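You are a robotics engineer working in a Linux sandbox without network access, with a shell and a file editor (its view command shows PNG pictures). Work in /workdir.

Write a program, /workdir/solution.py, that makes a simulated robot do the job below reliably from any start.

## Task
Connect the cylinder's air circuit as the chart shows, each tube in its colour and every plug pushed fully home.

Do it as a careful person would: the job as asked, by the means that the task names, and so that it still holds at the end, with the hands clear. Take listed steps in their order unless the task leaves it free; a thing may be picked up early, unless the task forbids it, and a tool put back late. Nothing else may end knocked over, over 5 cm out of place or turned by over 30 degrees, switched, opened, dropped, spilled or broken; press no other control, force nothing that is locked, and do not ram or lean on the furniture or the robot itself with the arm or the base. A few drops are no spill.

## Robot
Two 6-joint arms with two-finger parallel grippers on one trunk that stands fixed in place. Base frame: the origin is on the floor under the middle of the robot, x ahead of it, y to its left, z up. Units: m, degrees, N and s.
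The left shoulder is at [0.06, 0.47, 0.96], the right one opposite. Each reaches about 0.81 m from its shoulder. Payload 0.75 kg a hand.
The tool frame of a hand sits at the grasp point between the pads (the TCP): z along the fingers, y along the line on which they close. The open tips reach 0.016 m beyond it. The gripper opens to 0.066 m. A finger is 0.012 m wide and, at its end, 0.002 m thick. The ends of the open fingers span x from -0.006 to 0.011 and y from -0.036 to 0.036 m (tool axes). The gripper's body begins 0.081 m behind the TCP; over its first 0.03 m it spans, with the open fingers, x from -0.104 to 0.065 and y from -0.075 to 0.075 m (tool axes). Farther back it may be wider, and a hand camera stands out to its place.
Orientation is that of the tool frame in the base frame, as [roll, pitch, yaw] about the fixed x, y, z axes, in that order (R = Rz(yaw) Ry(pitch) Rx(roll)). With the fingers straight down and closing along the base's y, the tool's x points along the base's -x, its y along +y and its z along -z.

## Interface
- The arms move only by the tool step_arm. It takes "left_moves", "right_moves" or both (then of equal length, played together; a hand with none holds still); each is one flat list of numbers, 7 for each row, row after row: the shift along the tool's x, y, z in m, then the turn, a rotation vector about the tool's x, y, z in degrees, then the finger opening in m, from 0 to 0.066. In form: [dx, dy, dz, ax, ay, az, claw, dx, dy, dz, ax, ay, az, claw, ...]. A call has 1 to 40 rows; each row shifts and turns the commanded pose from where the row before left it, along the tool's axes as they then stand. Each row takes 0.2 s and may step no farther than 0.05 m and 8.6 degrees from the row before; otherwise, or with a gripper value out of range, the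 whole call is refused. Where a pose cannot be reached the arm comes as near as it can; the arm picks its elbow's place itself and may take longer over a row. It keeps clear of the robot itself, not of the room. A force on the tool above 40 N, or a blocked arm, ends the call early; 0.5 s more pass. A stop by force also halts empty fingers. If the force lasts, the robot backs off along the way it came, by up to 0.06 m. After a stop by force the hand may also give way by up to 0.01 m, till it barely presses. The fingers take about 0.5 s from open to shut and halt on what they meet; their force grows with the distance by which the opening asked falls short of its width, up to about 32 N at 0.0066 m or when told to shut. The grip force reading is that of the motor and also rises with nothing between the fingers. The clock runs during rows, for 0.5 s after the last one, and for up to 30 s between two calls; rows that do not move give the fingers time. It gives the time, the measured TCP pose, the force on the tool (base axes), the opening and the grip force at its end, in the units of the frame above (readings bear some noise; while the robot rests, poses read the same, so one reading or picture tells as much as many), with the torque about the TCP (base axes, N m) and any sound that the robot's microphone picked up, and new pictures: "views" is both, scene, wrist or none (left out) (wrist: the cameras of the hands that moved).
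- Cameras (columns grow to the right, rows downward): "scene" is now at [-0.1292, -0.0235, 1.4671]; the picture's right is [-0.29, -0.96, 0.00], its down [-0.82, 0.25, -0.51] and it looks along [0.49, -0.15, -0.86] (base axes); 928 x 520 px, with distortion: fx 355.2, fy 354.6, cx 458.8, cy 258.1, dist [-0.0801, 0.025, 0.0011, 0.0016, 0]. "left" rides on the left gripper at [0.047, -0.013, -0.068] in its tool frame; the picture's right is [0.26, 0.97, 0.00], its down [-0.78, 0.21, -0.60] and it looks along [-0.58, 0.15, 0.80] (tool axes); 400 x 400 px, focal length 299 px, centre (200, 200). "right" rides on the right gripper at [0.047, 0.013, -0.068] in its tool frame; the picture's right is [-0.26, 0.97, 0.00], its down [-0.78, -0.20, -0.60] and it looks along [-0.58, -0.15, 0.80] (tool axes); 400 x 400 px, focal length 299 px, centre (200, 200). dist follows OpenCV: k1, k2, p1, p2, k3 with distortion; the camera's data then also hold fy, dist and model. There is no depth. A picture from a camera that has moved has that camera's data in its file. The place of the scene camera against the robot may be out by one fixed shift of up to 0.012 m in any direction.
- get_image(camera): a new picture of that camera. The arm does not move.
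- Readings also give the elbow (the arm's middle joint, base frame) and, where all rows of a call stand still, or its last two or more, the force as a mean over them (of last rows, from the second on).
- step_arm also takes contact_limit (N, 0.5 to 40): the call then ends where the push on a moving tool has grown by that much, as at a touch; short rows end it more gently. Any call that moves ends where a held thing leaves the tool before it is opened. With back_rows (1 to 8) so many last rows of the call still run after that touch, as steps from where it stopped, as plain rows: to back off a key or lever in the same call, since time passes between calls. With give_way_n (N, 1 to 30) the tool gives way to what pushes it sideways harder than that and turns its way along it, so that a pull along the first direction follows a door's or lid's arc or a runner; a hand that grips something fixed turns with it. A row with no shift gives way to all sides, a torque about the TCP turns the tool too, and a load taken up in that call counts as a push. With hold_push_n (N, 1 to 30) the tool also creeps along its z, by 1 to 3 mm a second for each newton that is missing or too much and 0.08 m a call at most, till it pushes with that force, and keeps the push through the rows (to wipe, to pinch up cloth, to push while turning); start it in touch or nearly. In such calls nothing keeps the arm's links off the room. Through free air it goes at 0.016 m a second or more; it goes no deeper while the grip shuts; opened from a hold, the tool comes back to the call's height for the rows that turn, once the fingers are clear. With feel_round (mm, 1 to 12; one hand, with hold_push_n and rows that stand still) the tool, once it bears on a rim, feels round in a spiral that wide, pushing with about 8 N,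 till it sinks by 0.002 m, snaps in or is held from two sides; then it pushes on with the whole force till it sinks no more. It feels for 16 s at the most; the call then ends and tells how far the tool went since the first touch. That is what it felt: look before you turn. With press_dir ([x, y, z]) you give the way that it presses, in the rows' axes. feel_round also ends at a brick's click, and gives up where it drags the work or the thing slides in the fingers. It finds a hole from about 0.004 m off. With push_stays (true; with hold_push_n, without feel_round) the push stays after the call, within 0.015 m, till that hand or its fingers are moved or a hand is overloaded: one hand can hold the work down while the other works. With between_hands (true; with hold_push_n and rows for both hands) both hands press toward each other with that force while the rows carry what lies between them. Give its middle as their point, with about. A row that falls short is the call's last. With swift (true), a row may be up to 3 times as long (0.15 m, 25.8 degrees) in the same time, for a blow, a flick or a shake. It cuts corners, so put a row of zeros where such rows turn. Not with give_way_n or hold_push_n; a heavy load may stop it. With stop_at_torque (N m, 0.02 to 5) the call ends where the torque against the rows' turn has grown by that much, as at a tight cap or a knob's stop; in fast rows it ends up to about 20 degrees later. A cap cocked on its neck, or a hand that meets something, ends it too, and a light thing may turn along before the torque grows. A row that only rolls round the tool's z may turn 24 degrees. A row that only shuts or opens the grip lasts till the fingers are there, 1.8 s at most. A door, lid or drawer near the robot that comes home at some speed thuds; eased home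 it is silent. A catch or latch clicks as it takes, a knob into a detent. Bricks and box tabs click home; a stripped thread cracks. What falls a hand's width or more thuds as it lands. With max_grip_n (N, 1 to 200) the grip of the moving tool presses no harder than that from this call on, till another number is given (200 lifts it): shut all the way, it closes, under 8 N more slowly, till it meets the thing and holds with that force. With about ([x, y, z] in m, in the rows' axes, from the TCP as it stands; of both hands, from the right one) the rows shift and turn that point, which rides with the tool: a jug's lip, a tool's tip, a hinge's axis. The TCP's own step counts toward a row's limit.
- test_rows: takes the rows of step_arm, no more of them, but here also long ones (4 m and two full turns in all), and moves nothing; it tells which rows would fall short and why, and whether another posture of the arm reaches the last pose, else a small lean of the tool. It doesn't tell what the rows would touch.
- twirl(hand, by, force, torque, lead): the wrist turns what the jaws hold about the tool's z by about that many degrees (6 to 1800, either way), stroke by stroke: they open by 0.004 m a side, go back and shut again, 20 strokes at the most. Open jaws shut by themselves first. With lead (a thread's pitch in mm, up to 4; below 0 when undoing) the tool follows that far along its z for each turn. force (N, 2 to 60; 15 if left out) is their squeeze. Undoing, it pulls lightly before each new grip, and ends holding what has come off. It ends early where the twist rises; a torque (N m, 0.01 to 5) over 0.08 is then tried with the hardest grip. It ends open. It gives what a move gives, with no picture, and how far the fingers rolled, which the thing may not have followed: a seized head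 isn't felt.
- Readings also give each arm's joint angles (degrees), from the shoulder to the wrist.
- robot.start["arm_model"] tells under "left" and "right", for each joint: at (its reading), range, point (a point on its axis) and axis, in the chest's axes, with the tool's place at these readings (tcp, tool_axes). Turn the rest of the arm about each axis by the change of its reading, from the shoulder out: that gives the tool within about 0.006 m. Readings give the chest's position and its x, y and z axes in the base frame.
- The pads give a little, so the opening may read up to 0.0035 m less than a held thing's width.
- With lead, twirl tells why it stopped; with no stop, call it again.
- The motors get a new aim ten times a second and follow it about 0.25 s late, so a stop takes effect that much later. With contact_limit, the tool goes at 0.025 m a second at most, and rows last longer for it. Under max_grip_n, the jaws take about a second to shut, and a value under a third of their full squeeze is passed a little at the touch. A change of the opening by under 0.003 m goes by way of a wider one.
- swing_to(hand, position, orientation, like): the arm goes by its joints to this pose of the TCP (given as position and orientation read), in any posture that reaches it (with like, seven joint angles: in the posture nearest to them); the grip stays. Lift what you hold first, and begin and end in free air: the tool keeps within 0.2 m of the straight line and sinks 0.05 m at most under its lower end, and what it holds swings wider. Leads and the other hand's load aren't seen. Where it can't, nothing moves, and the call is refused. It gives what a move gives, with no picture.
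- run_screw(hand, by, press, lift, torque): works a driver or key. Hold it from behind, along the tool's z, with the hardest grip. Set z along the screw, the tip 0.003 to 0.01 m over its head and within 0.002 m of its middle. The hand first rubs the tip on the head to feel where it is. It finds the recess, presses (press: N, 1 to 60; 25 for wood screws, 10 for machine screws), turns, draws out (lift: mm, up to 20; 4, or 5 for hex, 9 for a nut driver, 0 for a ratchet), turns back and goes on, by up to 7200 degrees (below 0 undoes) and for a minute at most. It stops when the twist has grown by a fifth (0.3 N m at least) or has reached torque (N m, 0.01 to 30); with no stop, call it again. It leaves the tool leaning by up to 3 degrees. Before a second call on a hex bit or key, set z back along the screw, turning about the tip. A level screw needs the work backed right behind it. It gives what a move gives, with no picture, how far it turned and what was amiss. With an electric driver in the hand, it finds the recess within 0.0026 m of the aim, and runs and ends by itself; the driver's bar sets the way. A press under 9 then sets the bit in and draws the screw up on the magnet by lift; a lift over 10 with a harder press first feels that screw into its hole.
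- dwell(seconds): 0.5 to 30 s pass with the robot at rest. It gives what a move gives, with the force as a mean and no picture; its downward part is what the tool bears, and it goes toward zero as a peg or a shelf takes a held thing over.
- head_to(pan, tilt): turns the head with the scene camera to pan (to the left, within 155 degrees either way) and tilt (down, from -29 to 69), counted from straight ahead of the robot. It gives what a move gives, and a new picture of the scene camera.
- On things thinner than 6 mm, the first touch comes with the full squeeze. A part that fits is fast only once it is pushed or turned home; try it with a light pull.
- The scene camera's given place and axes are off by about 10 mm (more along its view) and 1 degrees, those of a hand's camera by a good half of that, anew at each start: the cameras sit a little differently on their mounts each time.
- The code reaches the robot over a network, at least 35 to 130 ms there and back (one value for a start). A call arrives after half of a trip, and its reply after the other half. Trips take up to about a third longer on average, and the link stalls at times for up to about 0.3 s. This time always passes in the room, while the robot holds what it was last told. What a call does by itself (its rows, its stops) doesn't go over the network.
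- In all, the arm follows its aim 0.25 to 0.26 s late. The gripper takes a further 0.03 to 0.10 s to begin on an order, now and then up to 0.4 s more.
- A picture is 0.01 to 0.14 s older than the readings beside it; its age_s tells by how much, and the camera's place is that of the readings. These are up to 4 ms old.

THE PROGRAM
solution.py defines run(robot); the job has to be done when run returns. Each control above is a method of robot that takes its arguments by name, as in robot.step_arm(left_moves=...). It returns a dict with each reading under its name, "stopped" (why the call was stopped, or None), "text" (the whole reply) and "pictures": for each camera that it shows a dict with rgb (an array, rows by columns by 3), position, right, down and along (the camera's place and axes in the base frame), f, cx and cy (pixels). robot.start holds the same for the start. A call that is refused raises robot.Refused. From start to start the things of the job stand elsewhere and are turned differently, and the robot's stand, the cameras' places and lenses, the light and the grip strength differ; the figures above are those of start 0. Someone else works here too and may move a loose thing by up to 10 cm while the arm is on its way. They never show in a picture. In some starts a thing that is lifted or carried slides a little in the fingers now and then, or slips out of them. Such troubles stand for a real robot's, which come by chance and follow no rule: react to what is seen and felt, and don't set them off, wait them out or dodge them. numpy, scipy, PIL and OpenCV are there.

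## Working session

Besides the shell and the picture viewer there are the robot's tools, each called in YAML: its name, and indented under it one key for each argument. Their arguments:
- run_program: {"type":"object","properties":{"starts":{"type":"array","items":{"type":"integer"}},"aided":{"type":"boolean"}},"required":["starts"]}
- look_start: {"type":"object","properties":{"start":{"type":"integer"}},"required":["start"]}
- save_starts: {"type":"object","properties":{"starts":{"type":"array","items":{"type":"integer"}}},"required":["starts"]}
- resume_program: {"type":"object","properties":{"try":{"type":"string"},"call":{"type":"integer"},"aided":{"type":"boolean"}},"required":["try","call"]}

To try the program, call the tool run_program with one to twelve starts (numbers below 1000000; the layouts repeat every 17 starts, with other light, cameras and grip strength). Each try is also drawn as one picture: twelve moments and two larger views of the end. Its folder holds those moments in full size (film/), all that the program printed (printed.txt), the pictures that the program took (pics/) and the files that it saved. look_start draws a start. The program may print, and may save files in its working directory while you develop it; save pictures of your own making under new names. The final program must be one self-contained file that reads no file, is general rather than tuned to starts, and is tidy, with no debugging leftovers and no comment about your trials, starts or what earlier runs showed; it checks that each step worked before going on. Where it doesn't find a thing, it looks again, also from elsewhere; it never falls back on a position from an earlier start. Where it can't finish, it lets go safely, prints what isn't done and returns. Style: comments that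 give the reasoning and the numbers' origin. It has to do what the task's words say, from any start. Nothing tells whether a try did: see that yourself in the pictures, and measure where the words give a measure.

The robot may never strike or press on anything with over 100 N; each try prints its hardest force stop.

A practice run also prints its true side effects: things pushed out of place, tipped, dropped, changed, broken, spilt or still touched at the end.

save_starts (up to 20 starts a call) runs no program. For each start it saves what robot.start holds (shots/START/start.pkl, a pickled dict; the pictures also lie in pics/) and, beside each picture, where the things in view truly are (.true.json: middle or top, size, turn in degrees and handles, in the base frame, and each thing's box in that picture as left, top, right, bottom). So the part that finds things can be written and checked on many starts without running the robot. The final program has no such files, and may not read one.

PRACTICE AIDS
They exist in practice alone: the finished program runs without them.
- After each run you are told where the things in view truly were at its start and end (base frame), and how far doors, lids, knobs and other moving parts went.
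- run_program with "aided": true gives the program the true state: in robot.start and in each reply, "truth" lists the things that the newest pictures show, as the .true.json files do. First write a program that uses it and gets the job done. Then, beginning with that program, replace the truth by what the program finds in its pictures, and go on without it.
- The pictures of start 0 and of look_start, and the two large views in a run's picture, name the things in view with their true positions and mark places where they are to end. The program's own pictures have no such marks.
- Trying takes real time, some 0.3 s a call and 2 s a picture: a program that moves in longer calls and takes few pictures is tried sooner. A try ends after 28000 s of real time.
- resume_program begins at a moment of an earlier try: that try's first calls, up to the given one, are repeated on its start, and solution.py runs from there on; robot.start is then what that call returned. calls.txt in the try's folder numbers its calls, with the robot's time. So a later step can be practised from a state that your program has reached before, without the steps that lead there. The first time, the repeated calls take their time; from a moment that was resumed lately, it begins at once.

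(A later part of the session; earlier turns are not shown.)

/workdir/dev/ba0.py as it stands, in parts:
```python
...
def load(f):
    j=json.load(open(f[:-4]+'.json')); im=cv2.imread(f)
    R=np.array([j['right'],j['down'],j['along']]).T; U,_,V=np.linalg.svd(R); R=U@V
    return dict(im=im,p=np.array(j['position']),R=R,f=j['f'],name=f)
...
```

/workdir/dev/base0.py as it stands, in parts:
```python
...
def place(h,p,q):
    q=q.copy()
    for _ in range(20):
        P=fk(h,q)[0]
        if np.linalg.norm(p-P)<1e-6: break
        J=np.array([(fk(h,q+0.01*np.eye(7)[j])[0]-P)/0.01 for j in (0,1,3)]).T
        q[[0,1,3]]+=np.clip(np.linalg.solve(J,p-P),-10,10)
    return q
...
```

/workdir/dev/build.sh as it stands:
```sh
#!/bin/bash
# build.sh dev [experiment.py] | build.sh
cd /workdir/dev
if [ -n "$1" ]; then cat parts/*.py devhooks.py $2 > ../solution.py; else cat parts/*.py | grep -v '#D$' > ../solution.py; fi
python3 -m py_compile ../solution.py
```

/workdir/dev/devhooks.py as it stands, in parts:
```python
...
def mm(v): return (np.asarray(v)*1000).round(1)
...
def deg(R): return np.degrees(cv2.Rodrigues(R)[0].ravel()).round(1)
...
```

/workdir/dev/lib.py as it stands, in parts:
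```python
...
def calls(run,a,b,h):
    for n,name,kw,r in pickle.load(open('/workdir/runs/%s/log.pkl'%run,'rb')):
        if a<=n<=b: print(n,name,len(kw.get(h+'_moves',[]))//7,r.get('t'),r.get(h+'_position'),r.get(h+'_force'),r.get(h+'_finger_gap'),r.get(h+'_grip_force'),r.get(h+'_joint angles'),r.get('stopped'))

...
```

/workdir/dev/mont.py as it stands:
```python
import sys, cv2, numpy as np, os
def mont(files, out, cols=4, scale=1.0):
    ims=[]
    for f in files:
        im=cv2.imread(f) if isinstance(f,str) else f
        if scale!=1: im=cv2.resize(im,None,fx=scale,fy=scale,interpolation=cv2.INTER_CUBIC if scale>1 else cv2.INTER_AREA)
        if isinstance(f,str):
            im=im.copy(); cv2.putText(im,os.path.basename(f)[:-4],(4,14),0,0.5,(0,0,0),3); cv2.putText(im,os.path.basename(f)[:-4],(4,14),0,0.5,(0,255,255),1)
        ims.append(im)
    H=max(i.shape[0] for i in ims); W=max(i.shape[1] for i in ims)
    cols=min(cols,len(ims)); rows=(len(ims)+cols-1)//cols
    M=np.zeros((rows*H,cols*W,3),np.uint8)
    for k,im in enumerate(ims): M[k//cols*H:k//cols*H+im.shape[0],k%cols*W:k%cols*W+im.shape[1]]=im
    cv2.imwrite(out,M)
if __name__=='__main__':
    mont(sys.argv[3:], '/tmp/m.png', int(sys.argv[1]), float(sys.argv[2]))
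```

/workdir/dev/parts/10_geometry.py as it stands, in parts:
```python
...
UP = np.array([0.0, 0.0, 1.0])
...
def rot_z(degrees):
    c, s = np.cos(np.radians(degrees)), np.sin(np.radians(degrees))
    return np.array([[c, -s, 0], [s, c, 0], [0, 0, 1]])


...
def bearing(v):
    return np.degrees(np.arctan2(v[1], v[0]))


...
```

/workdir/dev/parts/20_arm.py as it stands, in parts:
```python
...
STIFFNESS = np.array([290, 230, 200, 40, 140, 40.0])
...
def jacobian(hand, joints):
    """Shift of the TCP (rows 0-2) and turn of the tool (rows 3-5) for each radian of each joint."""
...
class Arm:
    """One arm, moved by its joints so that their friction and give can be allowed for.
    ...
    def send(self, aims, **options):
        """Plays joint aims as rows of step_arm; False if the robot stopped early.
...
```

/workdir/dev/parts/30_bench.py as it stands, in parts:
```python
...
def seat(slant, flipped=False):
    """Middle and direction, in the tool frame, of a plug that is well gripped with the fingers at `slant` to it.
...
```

```bash
cd /workdir/dev/parts; cat 40_vision.py; cat ../lib.py
```

```text
def lookup(image, pixels):
    """Values of an image at these pixels; zero outside it."""
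    flat = np.clip(pixels, -9, 9999).astype(np.float32).reshape(-1, pixels.shape[-2], 2)
    return cv2.remap(image, flat, None, cv2.INTER_LINEAR).reshape(pixels.shape[:-1] + image.shape[2:])


class View:
    """A picture with its camera, whose place and axes can be corrected by a shift and a turn in its own frame."""

    def __init__(self, picture, shift=(0, 0, 0), turn=np.eye(3)):
        axes = np.column_stack([picture[key] for key in ("right", "down", "along")])
        self.place, self.axes = picture["position"] + axes @ shift, axes @ turn
        self.focal = np.array([picture["f"], picture.get("fy", picture["f"])])
        self.centre = np.array([picture["cx"], picture["cy"]]) - 0.5
        self.distortion = np.array(picture.get("dist", np.zeros(5)), float)
        rgb = picture["rgb"].astype(np.float32)
        # Bench, board and wall are grey, so the nearly grey pixels give the camera's colour cast.
        high = rgb.max(2)
        grey = (high - rgb.min(2) < 0.25 * high) & (high > 70) & (high < 245)
        if grey.sum() > 500:
            rgb /= np.median(rgb[grey] / rgb[grey].mean(1, keepdims=True), 0)
        r, g, b = np.moveaxis(rgb, 2, 0)
        self.rgb, self.light, self.edge_maps = rgb, rgb.max(2), {}
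        # Each tint is about zero on grey and on the other colours, and is scaled so that on its own
        # colour it equals the brightness.
        self.tint = {"red": (r - 1.3 * g + 0.3 * b) / 0.8, "yellow": (np.minimum(r, g) - b) / 0.7,
                     "blue": (b - np.maximum(r, g)) / 0.5, "teal": (g - r - np.abs(g - b)) / 0.55,
                     "green": (g - np.maximum(r, b)) / 0.45}

    def share(self, colour, blur=0.6):
        """How much of each pixel has this colour, from 0 to 1, whether in light or in shade."""
        return cv2.GaussianBlur(np.clip(self.tint[colour] / (self.light + 8), 0, 1), (0, 0), blur)

    def edges(self, blur):
        """Crests of the colour gradient, from 0 to 1, as vectors at twice the gradient's angle, so that its sign drops out."""
        if blur not in self.edge_maps:
            # The square root evens out the grain between light and shade.
            image = cv2.GaussianBlur(np.sqrt(self.rgb + 8), (0, 0), blur)
            x, y = (cv2.Sobel(image, -1, *order) * blur / 8 for order in ((1, 0), (0, 1)))
            size = np.sqrt((x * x + y * y).sum(2)) + 1e-6
            crest = (size / (cv2.dilate(size, np.ones((3, 3))) + 0.02)) ** 2 * size / (size + 0.15)
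            self.edge_maps[blur] = np.dstack([(x * x - y * y).sum(2), 2 * (x * y).sum(2)]) * (crest / size**2)[..., None]
        return self.edge_maps[blur]

    def project(self, points):
        local = (points - self.place) @ self.axes
        x, y = np.moveaxis(local[..., :2] / np.maximum(local[..., 2:], 1e-3), -1, 0)
        if self.distortion.any():
            k1, k2, p1, p2, k3 = self.distortion
            rr = x * x + y * y
            radial = 1 + rr * (k1 + rr * (k2 + rr * k3))
            x, y = x * radial + 2 * p1 * x * y + p2 * (rr + 2 * x * x), y * radial + p1 * (rr + 2 * y * y) + 2 * p2 * x * y
        return np.stack([x, y], -1) * self.focal + self.centre

    def shows(self, pixels, margin=0):
        return np.all((margin <= pixels) & (pixels <= np.array(self.light.shape[::-1]) - 1 - margin), -1)

    def sample(self, image, points):
        return lookup(image, self.project(points))

    def rays(self, pixels):
        flat = cv2.undistortPoints(((pixels - self.centre) / self.focal).reshape(-1, 1, 2), np.eye(3), self.distortion)[:, 0]
        return unit(np.c_[flat, np.ones(len(flat))] @ self.axes.T)

    def pixel_size(self, point):
        return (point - self.place) @ self.axes[:, 2] / self.focal[0]


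def climb(score, spread, stages, firmness, count=600):
    """Parameters near zero that give the best score, found by the cross-entropy method.

    `score` takes rows of parameters and a stage, from coarse to fine. `spread` is how far each
    parameter is expected from zero; straying by that much costs `firmness` of the score.
    """
    random = np.random.default_rng(0)
    mean, scatter = np.zeros(len(spread)), np.eye(len(spread))
    for stage in stages:
        trials = random.multivariate_normal(mean, scatter, count, method="cholesky")
        value = score(trials * spread, stage) - firmness * (trials**2).sum(1)
        best = trials[np.argsort(-value)[:count // 12]] - mean
        mean, scatter = mean + best.mean(0), 0.75 * best.T @ best / len(best) + 0.25 * scatter
    return mean * spread


def camera_shift(view, place, axes, gap):
    """How far a hand camera sits from its given place, by the outline of the open black fingers, and how well that matches."""
    front, rear = FINGERTIP + [0, gap / 2, 0]
    outline = [front + [0.0024, 0.0062, -0.011], front + [0, 0.002, 0], front, rear, rear + [-0.0027, 0, -0.011]]
    pairs = np.array([a + np.outer([i, i + 0.1], b - a) / (count + 1)
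                      for a, b, count in zip(outline, outline[1:], (6, 1, 6, 4)) for i in range(1, count + 1)])
    points = place + np.r_[pairs, pairs[:, ::-1] * [1, -1, 1]].reshape(-1, 3) @ axes.T
    light = np.sqrt(np.minimum(cv2.GaussianBlur(view.light, (0, 0), 0.6), 110) / 110)

    def score(trials, width):
        pixels = view.project(points - (trials @ view.axes.T)[:, None])
        outward = unit(pixels[:, 1::2] - pixels[:, ::2])[..., ::-1] * [-1, 1]
        return np.mean([lookup(light, pixels[:, ::2] + outward * w) - lookup(light, pixels[:, ::2] - outward * w)
                        for w in (width / 2, width)], (0, 2))

    shift = climb(score, np.array([0.005, 0.005, 0.012]), [16] * 3 + [8] * 4 + [4] * 4 + [1.5] * 8, 0.002, 2400)
    return shift, score(shift[None], 1.5)[0]


BOARD_MARKS = {
    "blue": np.array(list(PORTS.values())) - UP * 0.003,
    "green": np.array([[0.05, 0.186, -0.001]]),
    "teal": np.array([[x, y, -0.013] for x, y in ((0.03, -0.015), (0.03, -0.065), (-0.005, -0.022), (-0.02, -0.092), (-0.042, -0.085))]),
}
# Coloured spots of the chart's drawing, in mm to the left of the middle of its foot and above it.
CHART_MARKS = {colour: np.array([(h * CHART_LEAN, y, h) for y, h in spots]) / 1000 for colour, spots in {
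    "green": [(150, 123)], "teal": [(-58, 63), (-142, 60), (-113, 86)], "yellow": [(23, 127), (-9, 104)],
    "blue": [(142, 155), (183, 121), (42, 53), (-42, 43)], "red": [(27, 179), (-31, 158), (-89, 136), (-138, 144)]}.items()}


def marks_match(view, maps, marks, place):
    """Mean share of the right colour at a thing's marks, where `place` carries them from the thing's frame."""
    return np.concatenate([view.sample(maps[colour], place(spots)) for colour, spots in marks.items()], -1).mean(-1)


def find_marked(view, marks, xs, ys, height, yaws):
    """Match, place and yaw of the thing with these marks, searched for all over the ranges `xs` and `ys`."""
    grid = np.stack(np.meshgrid(np.arange(*xs, 0.004), np.arange(*ys, 0.004), [height]), -1).reshape(-1, 1, 3)
    maps = {colour: view.share(colour, 0.005 / view.pixel_size(grid.mean((0, 1)))) for colour in marks}
    match = np.array([marks_match(view, maps, marks, lambda spots: grid + spots @ rot_z(yaw).T) for yaw in yaws])
    i, j = np.unravel_index(match.argmax(), match.shape)
    return match[i, j], grid[j, 0], yaws[i]


def fit_board(view, origin, pivot, shift, turn):
    """Place of port M14, turn about `pivot` that brings the board onto its picture, and how well it matches.

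    `shift` (m) and `turn` (degrees) are the errors to be expected.
    """
    blurs = [0.012] * 3 + [0.008] * 4 + [0.005] * 6 + [0.0035] * 10
    maps = {blur: {colour: view.share(colour, blur / view.pixel_size(origin)) for colour in BOARD_MARKS} for blur in set(blurs)}

    def score(trials, blur):
        turns = Rotation.from_rotvec(trials[:, 3:]).as_matrix().transpose(0, 2, 1)
        return marks_match(view, maps[blur], BOARD_MARKS, lambda spots: pivot + (origin + trials[:, None, :3] + spots - pivot) @ turns)

    best = climb(score, np.repeat([shift, np.radians(turn)], 3), blurs, 0.001, 2400)
    return origin + best[:3], rot_about(best[3:]), score(best[None], blurs[-1])[0]


def fit_port(view, port, spread, depth):
    """Middle of a port's top, from its blue collar and the light ring round its bore, and how well they match.

    It is expected within `spread` of `port` across the line of sight, and within `depth` along it.
    """
    around = np.array([heading(a) for a in range(0, 360, 15)])
    ray, side = unit(port - view.place), unit(np.cross(UP, port - view.place))
    sight, reach = np.array([side, np.cross(side, ray), ray]), np.array([spread, spread, depth])
    flanks = np.array([sign * side * 0.0075 - UP * down for sign in (-1, 1) for down in (0.002, 0.004, 0.006)])
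    outline = np.r_[around * 0.0075, around * 0.0039, flanks]
    outward = np.r_[around, -around, np.repeat([-side, side], 3, 0)]

    def contrast(image, places, width, used):
        """How much bluer it is just inside the outline than just outside. The picture's border must not count as an edge."""
        inner, outer = (view.project(places[:, None] + outline[used] + outward[used] * w) for w in (-width, width))
        return ((lookup(image, inner) - lookup(image, outer)) * (view.shows(inner) & view.shows(outer))).mean(1)

    # Collars are 15 mm wide and at least 42 mm apart: first the best place on a grid, then its edges.
    grid = np.stack(np.meshgrid(*[np.linspace(-2, 2, 1 + 2 * int(2 * r / step + 0.5)) * (2 * r > step) for r, step in zip(reach, (0.0008, 0.0008, 0.005))]), -1).reshape(-1, 3)
    grid = grid[np.linalg.norm(grid, axis=1) <= 2]
    rough = contrast(view.share("blue", 1.2), port + grid * reach @ sight, 0.0016, slice(0, None, 2))
    port = port + grid[(rough - 0.02 * (grid**2).sum(1)).argmax()] * reach @ sight
    used = view.shows(view.project(port + outline), 6)
    if used.sum() < 16:
        return port, 0
    tint = cv2.GaussianBlur(view.tint["blue"], (0, 0), 0.6)
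    tint /= max(np.percentile(view.sample(tint, port + around * 0.0057), 85), 30)
    port = port + climb(lambda trials, width: contrast(tint, port + trials @ sight, width, used),
                        np.minimum(reach, [0.002, 0.002, 0.004]), [0.0012] * 5 + [0.0007] * 12, 0.0005) @ sight
    return port, contrast(view.share("blue"), port[None], 0.0012, used)[0]


def refine_board(view, origin, turn, pivot):
    """Like fit_board, but exact, from the single ports in a hand camera's view. The third value is how many ports agree."""
    layout = np.array(list(PORTS.values()))

    def places(x):
        return pivot + (x[:3] + layout - pivot) @ rot_about(x[3:]).T

    x = np.r_[origin, cv2.Rodrigues(turn)[0].ravel()]
    for spread in (0.008, 0.003):
        fits = [fit_port(view, port, spread, spread) for port in places(x)]
        seen, weight = view.project(np.array([port for port, _ in fits])), np.array([[match > 0.2] for _, match in fits])
        fit = least_squares(lambda x: np.r_[((view.project(places(x)) - seen) * weight).ravel(), x[3:] / 0.15], x, loss="soft_l1", x_scale=0.01)
        x = fit.x
    return x[:3], rot_about(x[3:]), (weight[:, 0] & (np.linalg.norm(view.project(places(x)) - seen, axis=1) < 2)).sum()


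# A plug's look from afar, as (distance ahead of its middle in mm, distance aside, weight): colour on the
# sleeve and on the tube behind it, none beside them or on the metal ahead.
PLUG_PATTERN = np.array([(s, t, 1 / 12) for s in (-2.5, -7, -11.5, -16) for t in (-4, 0, 4)]
                        + [(s, 0, 0.5 / 3) for s in (-23, -27, -31)]
                        + [(s, t, -0.8 / 6) for s in (-3, -9, -15) for t in (-10, 10)]
                        + [(s, t, -0.6 / 5) for s, t in ((4, -4), (4, 4), (7, 0), (11, 0), (16, 0))]
                        + [(s, t, -0.4 / 4) for s in (-24, -29) for t in (-6.5, 6.5)])


def find_plugs(view, colour, locate, tips, size, hidden=()):
    """Plugs of a colour as (match, plug), the best first.

    `locate` gives the place of a sleeve that is seen along a ray, or None; `tips` are the directions it may
    point in; `size` is about what a pixel spans there. Colour near `hidden` points is left out.
    """
    share = view.share(colour, 0.4)
    for point in hidden:
        if view.pixel_size(point) > 1e-4:
            cv2.circle(share, np.round(view.project(point) * 8).astype(int), int(8 * 0.009 / view.pixel_size(point)), 0, -1, shift=3)
    blurred = cv2.GaussianBlur(share, (0, 0), np.clip(0.004 / size, 1.2, 12))
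    peaks = np.argwhere((blurred > 0.3) & (blurred == cv2.dilate(blurred, np.ones((5, 5)))))[:, ::-1]
    nudges = np.array([(x, y, 0) for x in (-4, -2, 0, 2, 4) for y in (-4, -2, 0, 2, 4)]) @ view.axes.T / 1000
    found = []
    for ray in view.rays(peaks.astype(float)) if len(peaks) else ():
        sleeve = locate(ray)
        if sleeve is not None:
            pattern = (tips[:, None] * (PLUG_PATTERN[:, :1] + 9.5) + unit(np.cross(tips, ray))[:, None] * PLUG_PATTERN[:, 1:2]) / 1000
            match = view.sample(share, sleeve + nudges[:, None, None] + pattern) @ PLUG_PATTERN[:, 2]
            i, j = np.unravel_index(match.argmax(), match.shape)
            sleeve = locate(unit(sleeve + nudges[i] - view.place))
            found += [] if sleeve is None else [(match[i, j], Plug(sleeve + tips[j] * 0.0095, tips[j]))]
    distinct = []
    for match, plug in sorted(found, key=lambda pair: -pair[0]):
        if all(np.linalg.norm(plug.middle - other.middle) > 0.02 for _, other in distinct):
            distinct.append((match, plug))
    return distinct


def find_lying(view, colour, bench):
    """Plugs that lie anywhere on the bench, taken to rest on whatever stands there."""
    def locate(ray):
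        if ray[2] > -0.25:
            return None
        levels = np.arange(PORT_TOP - 0.013, TABLE - 0.001, -0.002)
        line = view.place + np.outer((levels + PLUG_RADIUS - view.place[2]) / ray[2], ray)
        sleeve = line[np.argmax(bench.height(line) >= levels - 0.001)]
        return sleeve if sleeve[2] > bench.height(sleeve) else None

    size = (view.place[2] - TABLE) / max(-view.axes[2, 2], 0.6) / view.focal[0]
    return find_plugs(view, colour, locate, np.array([heading(a) for a in range(0, 360, 10)]), size, bench.fixed_colour(colour))


def find_near(view, colour, bench, expected, within, axis):
    """The plug that is seen best within this distance of an expected one, perhaps turned about `axis`; or None."""
    sleeve = expected.middle - expected.tip * 0.0095

    def locate(ray):
        place = view.place + ray * (ray @ (sleeve - view.place))
        return place if np.linalg.norm(place - sleeve) < within else None

    tips = np.array([rot_about(axis * np.radians(a)) @ expected.tip for a in range(0, 360, 10)])
    for rough, plug in find_plugs(view, colour, locate, tips, view.pixel_size(sleeve), bench.fixed_colour(colour))[:3]:
        # The colours tell the distance only roughly, so the fit is made twice.
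        for depth in (within / 2, 0.004):
            *plug, match = fit_plug(view, colour, *plug, (0.003, depth, 0.003), 8)
        dbg('  near %.2f %.2f' % (rough, match), mm(plug[0] - expected.middle), 'yaw %.0f->%.0f pitch %.0f' % (bearing(expected.tip), bearing(plug[1]), np.degrees(np.arcsin(plug[1][2])))) #D
        dbg_pic(view, 'near', [plug[0], plug[0] + plug[1] * TIP, plug[0] - plug[1] * SLEEVE], [expected.middle]) #D
        if rough > 0.6 and match > 0.25:
            return Plug(*plug)
    dbg_pic(view, 'notfound', [], [expected.middle]) #D
    return None


def plug_model():
    """Points along a plug's edges, with x toward the eye and z toward the tip, and a point just beyond each.

    The first 28 go round the coloured sleeve, the next 16 lie on the stem, the rest on the hex nut.
    An edge is given by its ends as (radius, degrees round, distance ahead of the middle) and a number of points.
    """
    r, back = PLUG_RADIUS * 1000, -SLEEVE * 1000
    nut, end = (TIP - STEM) * 1000, TIP * 1000
    sleeve = [(r, 86, 0), (r, 86, back + 3), (4.5, 86, back), (2.8, 86, back)]
    sleeve += [(radius, -angle, ahead) for radius, angle, ahead in reversed(sleeve)] + [(r, 0, 0), sleeve[0]]
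    edges = list(zip(sleeve, sleeve[1:], (8, 2, 1, 0, 1, 2, 8, 3, 3)))
    for side in (-1, 1):
        edges += [((2.9, 88 * side, nut + 1.5), (2.9, 88 * side, end - 0.6), 6), ((2.4, 0, end), (2.4, 45 * side, end), 2)]
    edges += [((7.5, a, ahead), (7.5, a + 60, ahead), 4) for a in (-90, -30, 30) for ahead in (0, nut)]
    edges += [((7.5, a, 0), (7.5, a, nut), 3) for a in (-90, -30, 30, 90)]
    pairs = []
    for *ends, count in edges:
        a, b = (heading(angle) * radius + UP * ahead for radius, angle, ahead in ends)
        pairs += [a + np.outer([i, i + 0.1], b - a) / (count + 1) for i in range(1, count + 1)]
    return np.array(pairs) / 1000


PLUG_MODEL = plug_model()


def plug_edges(view, middles, tips, rolls, count=None):
    """Pixels on the edges of plugs in these poses, and the edges' normals there, outward on the sleeve."""
    aside = unit(np.cross(tips, middles - view.place))
    near = np.cross(tips, aside)
    c, s = np.cos(rolls)[:, None], np.sin(rolls)[:, None]
    model = PLUG_MODEL[:count].reshape(-1, 3)
    points = np.concatenate([model[:88] @ np.stack([near, aside, tips], 1),
                             model[88:] @ np.stack([c * near + s * aside, c * aside - s * near, tips], 1)], 1)
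    pixels = view.project(middles[:, None] + points)
    return pixels[:, ::2], unit(pixels[:, 1::2] - pixels[:, ::2])[..., ::-1] * [-1, 1]


def fit_plug(view, colour, middle, tip, shift, turn):
    """Middle and direction of a plug expected within `shift` (m) and `turn` (degrees) of these, and how well it matches.

    The sleeve's colour finds it. Its pitch toward the camera only shows in the nut's edges, so a second fit takes all edges.
    """
    aside = unit(np.cross(tip, middle - view.place))
    frame = np.array([aside, np.cross(aside, tip), tip])
    size = view.pixel_size(middle)

    def poses(trials):
        sight = np.array([aside, unit(middle - view.place), tip])
        return middle + trials[:, :3] @ sight, unit(tip + trials[:, 3:5] @ frame[:2]), trials[:, 5]

    def colour_step(trials, width, image):
        pixels, outward = plug_edges(view, *poses(trials), 28)
        outward *= max(width / size, 1.3)
        return (lookup(image, pixels - outward) - lookup(image, pixels + outward)).mean(1)

    def edge_strength(trials, blur):
        pixels, normals = plug_edges(view, *poses(trials))
        x, y = np.moveaxis(normals, -1, 0)
        return np.maximum((lookup(view.edges(blur), pixels) * np.stack([x * x - y * y, 2 * x * y], -1)).sum(-1), 0).mean(1)

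    share = view.share(colour)
    spread = np.r_[np.broadcast_to(shift, 3), np.radians([turn, 3, 1])]
    best = climb(lambda trials, width: colour_step(trials, width, share), spread, [0.002] * 4 + [0.001] * 8, 0.003)
    middle, tip, _ = (x[0] for x in poses(best[None]))
    best = climb(edge_strength, np.r_[0.0005, 0.004, 0.0005, np.radians([1.5, 7, 15])], [1.6] * 5 + [1.0] * 6 + [0.7] * 12, 0.0005, 1200)[None]
    middles, tips, _ = poses(best)
    return middles[0], tips[0], min(edge_strength(best, 0.7)[0], colour_step(best, 0.001, share)[0])


def gaps_along_tube(view, colour, start, ends):
    """For each of `ends`, the widest break in pixels on the best way to it from `start` along this colour."""
    distance = cv2.distanceTransform((view.share(colour, 0.4) < 0.17).astype(np.uint8), cv2.DIST_L2, 5)
    columns, rows = np.clip(np.round(view.project(np.array([start, *ends]))), 0, np.array(distance.shape[::-1]) - 1).astype(int).T
    gaps = np.zeros(len(ends))
    for reach in range(1, 16):
        parts = cv2.connectedComponents((distance <= reach).astype(np.uint8))[1][rows, columns]
        gaps += 2 * ((parts[1:] != parts[0]) | (parts[0] == 0))
    return gaps


import glob,os,json,pickle,sys
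import numpy as np, cv2
def load_parts(ns):
    for f in sorted(glob.glob('/workdir/dev/parts/*.py')): exec(compile(open(f).read(),f,'exec'),ns)
def pic(f):
    d=json.load(open(f[:-4]+'.json')); d['rgb']=cv2.imread(f)[...,::-1].copy()
    for k in ('position','right','down','along','dist'):
        if k in d: d[k]=np.array(d[k])
    return d
M14S=[(.481,-.074),(.478,-.057),(.442,-.009),(.425,.069),(.469,.039),(.39,-.018),(.388,-.09),(.378,-.085),(.37,-.005),(.37,-.084),(.46,-.005),(.424,.052),(.378,-.067),(.487,-.106),(.436,-.082),(.363,-.129),(.382,.077)]
def pics(run):
    P=pickle.load(open('/workdir/runs/%s/pics.pkl'%run,'rb'))
    for p in P: p['pic']['rgb']=cv2.imdecode(p['pic'].pop('png'),1); p['run']=run
    return P
def bgr(p): return np.ascontiguousarray(p['rgb'][...,::-1])
def label(im,t):
    im=im.copy(); cv2.putText(im,t,(4,14),0,0.5,(0,0,0),3); cv2.putText(im,t,(4,14),0,0.5,(0,255,255),1); return im
from mont import mont
def calls(run,a,b,h):
    for n,name,kw,r in pickle.load(open('/workdir/runs/%s/log.pkl'%run,'rb')):
        if a<=n<=b: print(n,name,len(kw.get(h+'_moves',[]))//7,r.get('t'),r.get(h+'_position'),r.get(h+'_force'),r.get(h+'_finger_gap'),r.get(h+'_grip_force'),r.get(h+'_joint angles'),r.get('stopped'))

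def dots(im,view,pts,col,s=1,r=1):
    for u in view.project(np.asarray(pts).reshape(-1,3)):
        if np.all(np.abs(u)<5000): cv2.circle(im,tuple(np.round(((u+0.5)*s-0.5)*8).astype(int)),int(r*8),col,-1,cv2.LINE_AA,3)
def mm(v): return (np.asarray(v)*1000).round(1)
```

```bash
cd /workdir/runs; ls -d 020*; grep -E "MOVE|settled|touch|felt|bear|hold|pull|seated|heard|held" 020_start0/dbg.txt | cut -c1-150 | awk '/held/{h=$0;next} /settled/{print h} /seated tip/{print h} {print}' | head -220
```

```text
020_start0
020_start7
 18 MOVE red hand over right R 5.1 ('left', 65, 0, 0, False) [ 26.6 334.9 -44.7] (array([ -15. , -319.5]), -120)
 66   held 0.58 gap 0.0113 ahead 2.9 deep 3.9 y -0.2 slant 62 side 0
 70   settled [ 0.1 -0.4  3.1]
 71   touch [ 0.4  0.5 -1.3] [-3.5 -3.   1.5]
 72   at touch: port 0.28 [ 0.5  0.5 -0.7] tip-port [ 0.1  0.6 -0.5] tip-port on plane [-1.1 -0.   0. ]
 73   felt [ 1.8  0.9 -6.9] [-3.7 -2.1  2.8] ): it sank and bears again, or i
 74   hold 10 [ 4.3  2.7 -8.5] [-8.6 -1.1  9.6] [-0.16  0.22 -0.01]
 75   hold 15 [ 6.8  4.  -9.4] [-7.8  0.4 12.2] [-0.07  0.21 -0.03]
 76   hold 20 [ 8.5  4.9 -9.9] [-7.8  0.2 17. ] [-0.09  0.09 -0.04]
 77   bear 0 0 10 [  8.4   5.  -10. ] [-9.1  0.1 14.3] [-0.04  0.04  0.02]
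 78   bear 0 0 15 [ 8.3  4.9 -9.9] [ 4.8 -0.5 16.8] [ 0.05 -0.06  0.  ]
 79   bear 0 0 20 [ 8.3  4.7 -9.9] [ 3.5  1.6 17.3] [ 0.2  -0.24  0.  ]
 80   bear -6 0 22 [  8.2   4.8 -10. ] [ 2.2  0.  17.7] [ 0.18 -0.27  0.08]
 81   bear 6 0 22 [  8.1   4.6 -10. ] [ 4.9 -1.5 21.5] [ 0.24 -0.47  0.  ]
 82    heard: snap
 82   bear 0 5 25 [  7.6   3.9 -13.6] [ 2.4  2.9 22. ] [ 0.3  -0.34  0.09]
 84   pull 6 [  7.4   4.5 -14.2] [-18.6   0.5   2.5]
 85   pull 10 [  7.3   4.7 -14.2] [-12.9   0.   -5.1]
 87   held 0.43 gap 0.0113 ahead 2.2 deep 5.1 y -0.1 slant 74 side 0
 87   seated tip [  1.6   1.1 -12.8]
 93 MOVE red plug in right M2 0.0 ('right', 55, 0, 0, False) [  -7.1 -268.1  -44.7] None
108   held 0.40 gap 0.0116 ahead 2.0 deep 8.2 y -0.3 slant 54 side -1
110   settled [-0.1  0.8  3. ]
111   touch [ 1.6 -1.4 -1.8] [2.6 1.3 3.7]
112   at touch: port 0.59 [-7.5 -4.7  5.6] tip-port [ 8.5  3.3 -7.6] tip-port on plane [-5.7 -4.8  0. ]
113   felt [  4.7 -16.4  -5.8] [6.2 1.4 7.6] 
123   held 0.44 gap 0.0113 ahead 2.1 deep 8.2 y -0.0 slant 57 side 0
125   settled [0.3 0.3 4.3]
126   touch [ 0.6  1.4 -1.2] [-1.9 -2.   3.7]
127   at touch: port 0.43 [ 0.6  0.5 -0.3] tip-port [ 0.8  1.7 -0.8] tip-port on plane [-0.7  0.8  0. ]
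128   felt [ 1.   0.8 -7. ] [ 0.5 -0.5  1.9] ): it sank and bears again, or i
129   bear 0 0 10 [ 0.9  0.5 -7.1] [5.1 0.2 7.4] [ 0.18 -0.23  0.01]
130   bear 0 0 15 [ 0.7  0.3 -7.5] [ 6.3 -0.   8.1] [ 0.27 -0.36 -0.04]
131   bear 0 0 20 [ 0.8 -0.1 -8.8] [ 7.3  1.2 14.2] [ 0.25 -0.34  0.04]
132    heard: snap
132   bear -6 0 22 [  0.9   0.1 -12.8] [-0.1 -1.4 16.4] [ 0.   -0.17 -0.02]
134   pull 6 [  1.5   0.8 -13.2] [-9.9  0.1  1.8]
135   pull 10 [  1.4   1.  -13.2] [-7.   0.2 -6. ]
137   held 0.41 gap 0.0113 ahead 2.3 deep 7.7 y 0.0 slant 58 side 1
137   seated tip [  1.    0.9 -13.1]
143 MOVE red plug in left C 7.6 ('left', 55, 28, 0, False) [173.2 319.5 -44.7] (array([-59.3, 306.5]), 130)
165   held 0.53 gap 0.0113 ahead 8.8 deep 2.1 y 0.0 slant 61 side -1
166   settled [ 0.2 -0.   3.6]
167   touch [ 1.  -0.9 -0.9] [0.  3.5 4.8]
168   at touch: port 0.33 [0.1 0.5 0.9] tip-port [ 1.2 -1.5 -1.9] tip-port on plane [-2.2  0.6  0. ]
169   felt [ -1.2  -0.3 -10.8] [2.4 1.6 6.7] 
170   hold 10 [  0.2  -1.4 -10.6] [-6.2  1.8 11.6] [0.13 0.02 0.  ]
171    heard: snap
171   hold 15 [  1.3  -2.8 -14. ] [-0.4  1.6 10.6] [-0.05 -0.11 -0.01]
173   pull 6 [  1.5  -3.  -14. ] [-8.5 -0.7 -3.8]
174   pull 10 [  1.5  -2.9 -13.9] [-6.4  1.2 -5.5]
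176   held 0.46 gap 0.0113 ahead 7.4 deep 2.2 y 0.2 slant 63 side 0
176   seated tip [  0.4  -1.2 -12.6]
182 MOVE red plug in left M4 0.6 ('left', 58, 0, 0, False) [-39.5 336.5 -44.7] None
198   held 0.47 gap 0.0113 ahead 3.1 deep 6.1 y -0.0 slant 57 side -1
199   settled [ 0.7 -0.5  4.4]
200   touch [ 0.4 -1.  -2.1] [-0.6 -0.5  3.1]
201   at touch: port 0.31 [-0.7  0.3 -0.1] tip-port [ 1.2 -1.1 -2.3] tip-port on plane [-2.7  2.9  0. ]
202    heard: snap
202   felt [  1.8  -3.9 -13.9] [-2.1  2.8  3. ] : it sank and bears again, or is
204   pull 6 [  1.7  -3.8 -13.8] [-6.3  0.3 -6.3]
205   pull 10 [  1.7  -3.8 -13.7] [-5.8 -0.1 -6.3]
207   held 0.44 gap 0.0113 ahead 2.7 deep 6.9 y -0.1 slant 63 side -1
207   seated tip [ -0.7  -0.4 -13.3]
213 MOVE yellow plug in right M14 0.2 ('right', 55, 0, 0, False) [ -44.2 -180.5  -44.7] (array([ -53.8, -305.3]), -100)
234   held 0.47 gap 0.0116 ahead 2.0 deep 4.2 y -0.1 slant 57 side 2
236   settled [-0.1  0.8  3.8]
237   touch [-0.2  0.2 -2. ] [-2.1 -2.1  4.5]
238   at touch: port 0.33 [-0.1  0.1 -0.1] tip-port [ 1.6  1.8 -1.4] tip-port on plane [-0.9 -0.3  0. ]
239   felt [ 2.6  2.5 -7.2] [-3.5 -3.   4.7] ): it sank and bears again, or i
240   hold 10 [ 4.5  4.6 -8.2] [-6.7  0.1  9.8] [-0.2   0.23  0.  ]
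241   hold 15 [ 6.6  6.3 -9.6] [-7.5  0.6 15.7] [-0.12  0.14  0.04]
242    heard: snap
242   hold 20 [  7.1   6.9 -13.4] [-1.  -0.  14.7] [0.09 0.05 0.  ]
244   pull 6 [  6.9   7.5 -13.6] [-10.    0.3  -2.4]
245   pull 10 [  6.7   7.5 -13.6] [-8.8  1.4 -4.9]
247   held 0.48 gap 0.0116 ahead 1.4 deep 6.6 y -0.1 slant 68 side 1
247   seated tip [  0.5   1.5 -13. ]
253 MOVE yellow plug in right P2 0.0 ('right', 55, 0, 0, False) [   7.8 -327.5  -44.7] None
270   held 0.36 gap 0.0113 ahead 2.6 deep 6.3 y -0.1 slant 58 side 1
274   settled [-0.3 -0.5  3.5]
275   touch [ 0.2  2.6 -0.5] [-3.9 -5.   3.9]
276   at touch: port 0.43 [ 0.6  0.5 -0.7] tip-port [-0.3  2.9  0.1] tip-port on plane [-0.1  3.1  0. ]
277   felt [ 0.5  1.2 -7.1] [-4.5 -5.3  4.1] ): it sank and bears again, or i
278   bear 0 0 10 [ 0.4  0.7 -7.1] [10.5  0.4  7.9] [ 0.22 -0.19  0.02]
279   bear 0 0 15 [-0.1  0.6 -7.1] [11.3  1.5  8.2] [ 0.24 -0.22  0.03]
280   bear 0 0 20 [ 0.2  0.3 -7.8] [ 5.9 -0.7 15.2] [ 0.27 -0.33 -0.02]
281   bear -6 0 22 [ 0.3  0.2 -8.2] [ 7.1 -0.7 18.3] [ 0.1  -0.25 -0.03]
282   bear 6 0 22 [ 0.   0.4 -8.7] [ 7.6 -0.6 21.2] [ 0.12 -0.16 -0.04]
283   bear 0 5 25 [ 0.   0.5 -9. ] [ 2.5  2.2 23.5] [ 0.43 -0.31  0.06]
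284   bear 0 -5 25 [ 0.2  0.5 -9.6] [-2.3 -0.9 23.6] [ 0.19 -0.23 -0.04]
285   hold 10 [ -1.   -1.  -10.4] [ 7.1 -0.8 18.4] [ 0.37 -0.31  0.01]
286   hold 15 [ -1.   -1.1 -10.4] [10.  -1.  16.5] [ 0.38 -0.32  0.02]
287   hold 20 [ -0.4  -0.8 -10.8] [-8.9 -1.2 23. ] [ 0.06 -0.05 -0.03]
289   pull 6 [  0.7   1.2 -11. ] [-9.5 -0.7 -0.9]
290   pull 10 [  0.7   1.4 -11. ] [-6.6  0.8 -4.3]
306 MOVE blue plug in left P1 0.0 ('left', 55, 0, 0, False) [-111.8  300.7  -44.7] (array([ -3.8, 449.3]), 100)
326   held 0.46 gap 0.0116 ahead 4.1 deep 3.9 y -0.1 slant 56 side -2
331   settled [-1.6  0.2  2.5]
332   touch [ 1.1 -1.8 -1. ] [-2.4  1.9  0.7]
333   at touch: port 0.41 [ 0.3 -0.2 -0.6] tip-port [ 1.2 -1.5 -0.6] tip-port on plane [ 0.3 -0.8  0. ]
334   felt [ 0.7 -1.7 -6.5] [-2.9  1.8  3.6] : it sank and bears again, or is
335   bear 0 0 10 [-0.9  0.1 -7.8] [4.8 1.3 7.7] [-0.11 -0.24  0.06]
336   bear 0 0 15 [-1.   0.2 -7.9] [7.5 1.3 9.4] [-0.13 -0.13 -0.01]
337   bear 0 0 20 [-1.3  0.6 -8.8] [ 0.9  0.7 20.1] [-0.35 -0.31  0.  ]
338   bear -6 0 22 [-1.1  0.6 -9.4] [-7.2 -0.5 19.8] [-0.15 -0.06 -0.06]
339   bear 6 0 22 [-1.3  1.1 -9.9] [ 6.8  1.  24.2] [-0.28 -0.26  0.03]
340   bear 0 5 25 [ -1.6   1.2 -10.2] [ 2.8  2.2 22.8] [-0.15 -0.3   0.  ]
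341   bear 0 -5 25 [ -1.6   1.3 -10.3] [ 2.1 -0.6 23.3] [-0.33 -0.25 -0.01]
342   hold 10 [ -3.7   4.  -11.1] [ 1.8 -0.2 18.6] [-0.15 -0.19 -0.04]
343   hold 15 [ -3.7   4.1 -11. ] [ 5.9  0.  15.3] [-0.26 -0.2   0.  ]
344   hold 20 [ -2.6   3.3 -11.2] [-3.3 -1.7 22.7] [ 0.02 -0.01  0.04]
346   pull 6 [ -1.3   1.1 -10. ] [-2.8  0.1 -3.8]
347   pull 10 [-1.3  1.2 -9.7] [-4.9 -0.5 -5.8]
365 MOVE blue plug in left P1 0.0 ('left', 55, 0, 0, False) [-50.1 296.7 -44.7] (array([ -3.8, 449.3]), 100)
385   held 0.46 gap 0.0113 ahead 4.0 deep 4.1 y 0.1 slant 54 side -1
387   settled [-0.1 -0.1  2.5]
388   touch [ 0.4 -0.5 -2.1] [-3.3  2.4  3.6]
389   at touch: port 0.34 [-0.6  0.5  0.1] tip-port [ 1.  -0.9 -2.4] tip-port on plane [-2.7  2.3  0. ]
390   felt [ 1.6 -2.7 -8.9] [-2.7  3.   3.2] : it sank and bears again, or is
391   bear 0 0 10 [ 1.5 -2.6 -8.9] [8.  0.7 7.6] [-0.11 -0.1   0.04]
392   bear 0 0 15 [ 1.5 -2.6 -8.9] [ 5.3  0.1 10.5] [-0.28 -0.2  -0.08]
393   bear 0 0 20 [ 1.3 -2.5 -9.4] [ 6.3  1.5 15.3] [-0.39 -0.34 -0.04]
394    heard: snap
394   bear -6 0 22 [  1.  -2. -12.] [ 6.9  0.3 15.1] [-0.33 -0.29  0.  ]
396   pull 6 [  2.4  -3.6 -12.5] [-3.7 -0.  -2.5]
397   pull 10 [  2.4  -3.6 -12.4] [-7.7 -0.3 -6.5]
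399   held 0.41 gap 0.0113 ahead 3.5 deep 4.5 y 0.1 slant 59 side -1
399   seated tip [  0.   -0.8 -12.2]
405 MOVE blue plug in left A 0.0 ('left', 55, 0, 0, False) [ -3.5 457.6 -44.7] None
420   held 0.44 gap 0.0116 ahead 2.7 deep 4.7 y 0.2 slant 57 side -1
420   settled [-0.1 -0.5  5.2]
421   touch [ 1.2 -0.9 -3.8] [-4.7  6.1  5. ]
422   hold 10 [ 2.8 -3.2 -8.7] [-7.1  0.2  9.7] [ 0.2   0.18 -0.04]
423   hold 15 [ 4.8 -5.2 -9.8] [-5.1  0.  14.5] [ 0.12  0.15 -0.04]
424   hold 20 [  6.   -7.  -10.7] [-5.5 -0.8 18.5] [ 0.08  0.09 -0.09]
425   bear 0 0 10 [  5.9  -7.  -10.7] [-3.1  0.6 14.5] [-0.07 -0.04 -0.01]
426   bear 0 0 15 [  5.7  -7.  -10.6] [ 1.8  0.3 13.2] [-0.14 -0.21 -0.04]
427   bear 0 0 20 [  5.9  -7.1 -10.6] [ 3.2  0.5 18.8] [-0.14 -0.16 -0.05]
428   bear -6 0 22 [  5.9  -6.9 -10.6] [-1.6 -0.4 17.9] [-0.28 -0.24  0.03]
429   bear 6 0 22 [  5.3  -6.8 -11.5] [ 6.6  0.1 20.4] [-0.4  -0.36 -0.05]
430    heard: snap
430   bear 0 5 25 [  4.   -5.7 -13.9] [ 1.8  3.5 21.4] [-0.24 -0.3   0.03]
432   pull 6 [  5.2  -6.3 -13.9] [-13.4   0.6   3.9]
433   pull 10 [  5.   -6.2 -13.8] [-4.5  0.4 -4.8]
435   held 0.43 gap 0.0113 ahead 1.8 deep 5.9 y 0.2 slant 66 side -0
435   seated tip [ -0.3  -0.7 -12.5]
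441 MOVE blue plug in right M1 1.3 ('right', 58, -10, 0, False) [ 128.1 -213.4  -44.7] (array([ -26., -374.]), -90)
464   held 0.47 gap 0.0113 ahead 2.6 deep 5.2 y -0.0 slant 58 side 1
464   settled [0.5 0.4 3.9]
465   touch [ 0.6  0.3 -4.3] [-6.9 -7.1  6.9]
466   bear 0 0 10 [ 0.6  0.2 -7.6] [ 4.1 -0.3  7.9] [ 0.03 -0.02  0.02]
467   bear 0 0 15 [ 0.5  0.1 -8.3] [ 7.9 -0.1 11. ] [ 0.34 -0.4  -0.01]
468    heard: snap
468   bear 0 0 20 [ -0.3  -0.9 -12.2] [ 7.1 -0.9 12.3] [ 0.37 -0.37 -0.01]
470   pull 6 [  0.2   0.1 -12.8] [-5.1  1.1  2.8]
471   pull 10 [  0.1   0.4 -12.9] [-6.9 -0.8 -7.7]
473   held 0.42 gap 0.0113 ahead 2.5 deep 5.3 y -0.2 slant 57 side 1
473   seated tip [  1.    0.4 -12.6]
479 MOVE blue plug in right B 0.0 ('right', 55, 0, 0, False) [  33.6 -376.9  -44.7] None
495   held 0.45 gap 0.0116 ahead 2.3 deep 4.9 y -0.1 slant 58 side 1
499   settled [ 0.6 -0.1  4.1]
500   touch [ 0.6 -0.2 -1.1] [-0.3  0.8  4.3]
501   at touch: port 0.41 [ 0.4  0.2 -0.3] tip-port [ 0.1  0.2 -0.6] tip-port on plane [-0.8 -0.8  0. ]
502   felt [ 1.3  1.3 -7.6] [0.4 0.  0.6] ): it sank and bears again, or i
503   hold 10 [ 3.3  3.9 -8.8] [-8.5  0.1  8.1] [-0.26  0.18  0.  ]
504   hold 15 [  4.8   6.4 -10.7] [-8.5  0.3 13.7] [-0.12  0.12  0.02]
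505    heard: snap
505   hold 20 [  5.6   7.  -14.1] [-2.3  0.  14.7] [-0.03  0.02 -0.02]
507   pull 6 [  5.    7.8 -14.5] [-13.7   0.2  -2.9]
508   pull 10 [  5.    7.9 -14.4] [-8.4 -0.6 -5.8]
510   held 0.49 gap 0.0116 ahead 2.0 deep 7.0 y -0.0 slant 68 side 0
510   seated tip [  0.7   1.9 -13.4]
```

```bash
cd /workdir/dev; ls exp | tail -5; cat > exp/rock.py <<'E'
DBG_SCENES=False
SIDE='right'; AMP=(10,6); PITCH=0; FORCES=(10,13,16,19,22,25,28,31)
def MAIN(robot):
    a=Arm(robot,SIDE); a.opening=0.0
    az=bearing(a.axes[:,2]); R=rot_z(az)
    m,t=seat(57); lever=a.axes@(m+t*0.016)
    p0=a.place.copy(); a0=a.axes.copy()
    print('start',a.place,(a.force@R).round(1),az)
    for f in FORCES:
        force=UP*f
        j=jacobian(SIDE,a.joints)
        excess=np.r_[a.force-force,a.moment-np.cross(lever,force)]
        centre=a.aim+np.degrees(j.T@excess/STIFFNESS)
        aims=[]
        for i in range(1,17):
            s=min(1,i/3,(16-i)/6)
            d=R@[AMP[0]*np.cos(i*np.pi/3),AMP[1]*np.sin(i*np.pi/3),0]*s
            aims.append(centre+np.degrees(j.T@np.r_[d,np.cross(lever,d)]/STIFFNESS))
        a.send(aims)
        print(f,mm((a.place-p0)@R),deg(R.T@a.axes@a0.T@R),(a.force@R).round(1),(a.moment@R).round(2),'snap' in a.reply['text'],a.reply['stopped'])
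        if 'snap' in a.reply['text']: break
E
./build.sh dev exp/rock.py; grep -n "" ../runs/020_start0/calls.txt | sed -n 275,280p | cut -c1-200
```

```text
body.py
data.py
mech.py
275:275 436.1 s step_arm
276:276 436.2 s get_image
277:277 442.4 s step_arm
278:278 443.2 s step_arm
279:279 444.2 s step_arm
280:280 445.1 s step_arm
```

resume_program:
  try: "020_start0"
  call: 277

```text
start 0: the program ran to its end; ended at 478 s after 8 calls; force stops 0; side effects: pn yellow tube2 is still touched; picture: runs/021_start0/film.png
truly, at the start (base frame, m): blue air tube middle [0.377, 0.332, 0.743]; blue tube plug middle [0.369, 0.221, 0.746], turned 9.0 degrees; blue tube plug middle [0.421, 0.229, 0.746], turned 9.0 degrees; blue air tube middle [0.67, -0.38, 0.743]; blue tube plug middle [0.611, -0.284, 0.746], turned 18.0 degrees; blue tube plug middle [0.66, -0.268, 0.746], turned 18.0 degrees; yellow air tube middle [0.446, -0.365, 0.743]; yellow tube plug middle [0.44, -0.253, 0.746], turned -10.0 degrees; yellow tube plug middle [0.491, -0.263, 0.746], turned -10.0 degrees; red air tube middle [0.687, 0.343, 0.743]; red tube plug middle [0.65, 0.238, 0.746], turned -6.0 degrees; red tube plug middle [0.701, 0.232, 0.746], turned -6.0 degrees; red air tube middle [0.535, 0.359, 0.743]; red tube plug middle [0.503, 0.252, 0.746], turned -4.0 degrees; red tube plug middle [0.555, 0.249, 0.746], turned -4.0 degrees; hand wheel middle [0.46, 0.885, 0.747], turned -90.0 degrees
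truly, at the end (base frame, m): blue air tube middle [0.379, 0.331, 0.743]; blue tube plug middle [0.369, 0.221, 0.746], turned 9.0 degrees; blue tube plug middle [0.423, 0.228, 0.747], turned 7.0 degrees; blue air tube middle [0.67, -0.38, 0.743]; blue tube plug middle [0.66, -0.268, 0.746], turned 18.0 degrees; yellow air tube middle [0.465, -0.209, 0.779]; yellow tube plug middle [0.462, -0.392, 0.747], turned 169.0 degrees; red air tube middle [0.6, -0.062, 0.846]; red air tube middle [0.567, -0.158, 0.797]; red tube plug middle [0.621, -0.125, 0.799], turned 44.0 degrees; circuit chart middle [0.814, -0.087, 0.873], turned -98.0 degrees
start [0.5259 0.0242 0.7997] [-8.9 -0.1  6.2] 49.10035360079496
10 [-0.9 -0.5  0.4] [-0.2  0.1 -0.1] [5.8 0.8 5. ] [-0.01 -0.11  0.01] False None
13 [-1.4 -0.7  0.4] [-0.1 -0.1  0.1] [11.4 -0.7  9.8] [ 0.01 -0.28 -0.07] False None
16 [-1.3 -0.7  0.4] [-0.3 -0.  -0. ] [ 0.9  0.  16.3] [ 0.03 -0.26  0.14] False None
19 [-1.3 -0.8  0.4] [-0.3 -0.   0.1] [ 2.2 -0.4 17. ] [ 0.03 -0.28  0.15] False None
22 [-1.3 -1.   0.4] [-0.1 -0.   0.2] [ 2.6  0.7 23.4] [-0.07 -0.12 -0.18] False None
25 [-1.1 -1.   0.4] [-0.3 -0.   0.1] [-2.  -0.8 24.4] [ 0.03 -0.2   0.16] False None
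28 [-1.4 -1.   0.5] [-0.5 -0.1  0.1] [ 8.   0.1 23.8] [ 0.09 -0.5   0.18] False None
31 [-1.4 -1.1  0.5] [-0.1 -0.1  0.1] [ 8.2 -0.9 31.3] [-0.08 -0.19 -0.23] False None
```

```bash
cd /workdir/dev; python3 -c "
from lib import *
calls('020_start0',274,290,'right')
"; ls ../runs/021_start0 ../runs/021_start0/film; tail -12 ../runs/021_start0/calls.txt; python3 -c "
import pickle
for n,name,kw,r in pickle.load(open('/workdir/runs/021_start0/log.pkl','rb'))[:1]: print(r['text'])"
```

```text
274 step_arm 1 435.3 [0.5231, 0.022, 0.829] [0.9, -1.0, -2.0] 0.0113 32.5 [46.5, 48.7, 0.0, 77.7, -9.0, -4.5, 5.6] None
275 step_arm 1 436.1 [0.5234, 0.0246, 0.8249] [-3.9, -5.0, 3.9] 0.0113 32.1 [46.5, 49.7, 0.0, 77.2, -13.6, -5.9, 10.0] None
276 get_image 0 None None None None None None None
277 step_arm 5 442.4 [0.5229, 0.0218, 0.8178] [-4.5, -5.3, 4.1] 0.0113 32.7 [46.3, 50.5, 0.0, 79.3, -8.3, -11.6, 4.8] stopped in row 5 (right hand): it sank and bears again, or is held from two sides; the commanded pose is now the measured one
278 step_arm 1 443.2 [0.5228, 0.0214, 0.8178] [6.9, 7.9, 7.9] 0.0113 32.0 [46.2, 50.4, 0.0, 79.5, -8.3, -11.6, 4.7] None
279 step_arm 1 444.2 [0.5224, 0.0212, 0.8178] [6.7, 9.2, 8.2] 0.0113 31.9 [46.2, 50.4, 0.0, 79.5, -9.3, -11.7, 5.8] None
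280 step_arm 1 445.1 [0.5226, 0.021, 0.8171] [4.5, 3.8, 15.2] 0.0113 31.4 [46.1, 50.5, 0.0, 79.6, -10.2, -11.8, 6.1] None
281 step_arm 1 445.9 [0.5227, 0.0209, 0.8167] [5.4, 4.7, 18.3] 0.0113 32.0 [46.1, 50.5, 0.0, 79.6, -10.1, -11.8, 6.1] None
282 step_arm 1 446.7 [0.5223, 0.0211, 0.8162] [5.7, 5.1, 21.2] 0.0113 32.3 [46.1, 50.6, 0.0, 79.6, -10.0, -11.9, 5.9] None
283 step_arm 1 447.5 [0.5224, 0.0212, 0.8159] [0.1, 3.3, 23.5] 0.0113 31.3 [46.2, 50.6, 0.0, 79.5, -9.0, -11.8, 5.2] None
284 step_arm 1 448.3 [0.5227, 0.0212, 0.8153] [-0.9, -2.3, 23.6] 0.0113 32.2 [46.1, 50.7, 0.0, 79.4, -10.0, -11.7, 6.3] None
285 step_arm 6 450.1 [0.5223, 0.0203, 0.8148] [5.5, 4.6, 18.4] 0.0113 32.1 [46.0, 50.5, 0.0, 78.9, -13.2, -9.5, 9.6] None
286 step_arm 6 451.9 [0.5223, 0.0203, 0.8148] [7.6, 6.6, 16.5] 0.0113 31.9 [46.0, 50.4, 0.0, 78.8, -14.0, -9.3, 10.3] None
287 step_arm 6 453.7 [0.5228, 0.0208, 0.8145] [-5.3, -7.3, 23.0] 0.0113 32.0 [46.0, 50.6, 0.0, 78.5, -15.0, -9.0, 10.8] None
288 step_arm 2 454.7 [0.524, 0.0223, 0.8143] [-10.0, -11.4, 4.9] 0.0113 31.9 [46.1, 50.9, 0.0, 77.9, -14.1, -8.7, 10.6] None
289 step_arm 1 455.5 [0.5242, 0.0226, 0.8143] [-6.0, -7.4, -0.9] 0.0113 32.0 [46.1, 50.9, 0.0, 77.8, -14.5, -8.6, 11.1] None
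290 step_arm 1 456.2 [0.5242, 0.0228, 0.8143] [-5.1, -4.2, -4.3] 0.0113 32.1 [46.1, 51.0, 0.0, 77.7, -13.1, -8.5, 10.0] None
../runs/021_start0:
calls.txt
film
film.png
log.pkl
printed.txt
solution.py

../runs/021_start0/film:
00_0s.png
01_25s.png
02_46s.png
03_75s.png
04_100s.png
05_126s.png
06_149s.png
07_203s.png
08_256s.png
09_328s.png
10_390s.png
11_478s.png
274 435.5 s step_arm
275 436.2 s step_arm
276 436.3 s get_image
277 447.9 s step_arm
278 451.7 s step_arm
279 455.6 s step_arm
280 459.4 s step_arm
281 463.2 s step_arm
282 467.0 s step_arm
283 470.8 s step_arm
284 474.6 s step_arm
285 478.4 s step_arm
t: 451.7
left_position: [0.3027, 0.4992, 1.0962]
left_orientation: [-179.8, 9.6, 149.6]
left_force: [-0.3, 0.7, 0.1]
left_moment: [0.0, -0.02, 0.03]
left_finger_gap: 0.0659
left_grip_force: 0.0
left_joint angles: [-12.2, -26.0, 0.0, 108.8, 6.6, 90.3, -42.3]
left_elbow: [-0.0161, 0.453, 1.2561]
right_position: [0.5257, 0.0232, 0.8001]
right_orientation: [-174.8, 59.1, -125.0]
right_force: [3.2, 4.9, 5.0]
right_moment: [0.08, -0.08, 0.01]
right_finger_gap: 0.0
right_grip_force: 25.4
right_joint angles: [45.9, 53.0, 0.0, 76.5, -17.2, -9.1, 12.3]
right_elbow: [0.252, -0.272, 1.0932]
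right joints allow a turn about the tool's z of: [170.0, -190.0]
chest position: [-0.0, 0.0002, 0.9599]
chest axes: [[1.0, 0.0, 0.0], [0.0, 1.0, -0.0001], [0.0, 0.0001, 1.0]]
head pan, tilt: [0.0, 48.0]
```

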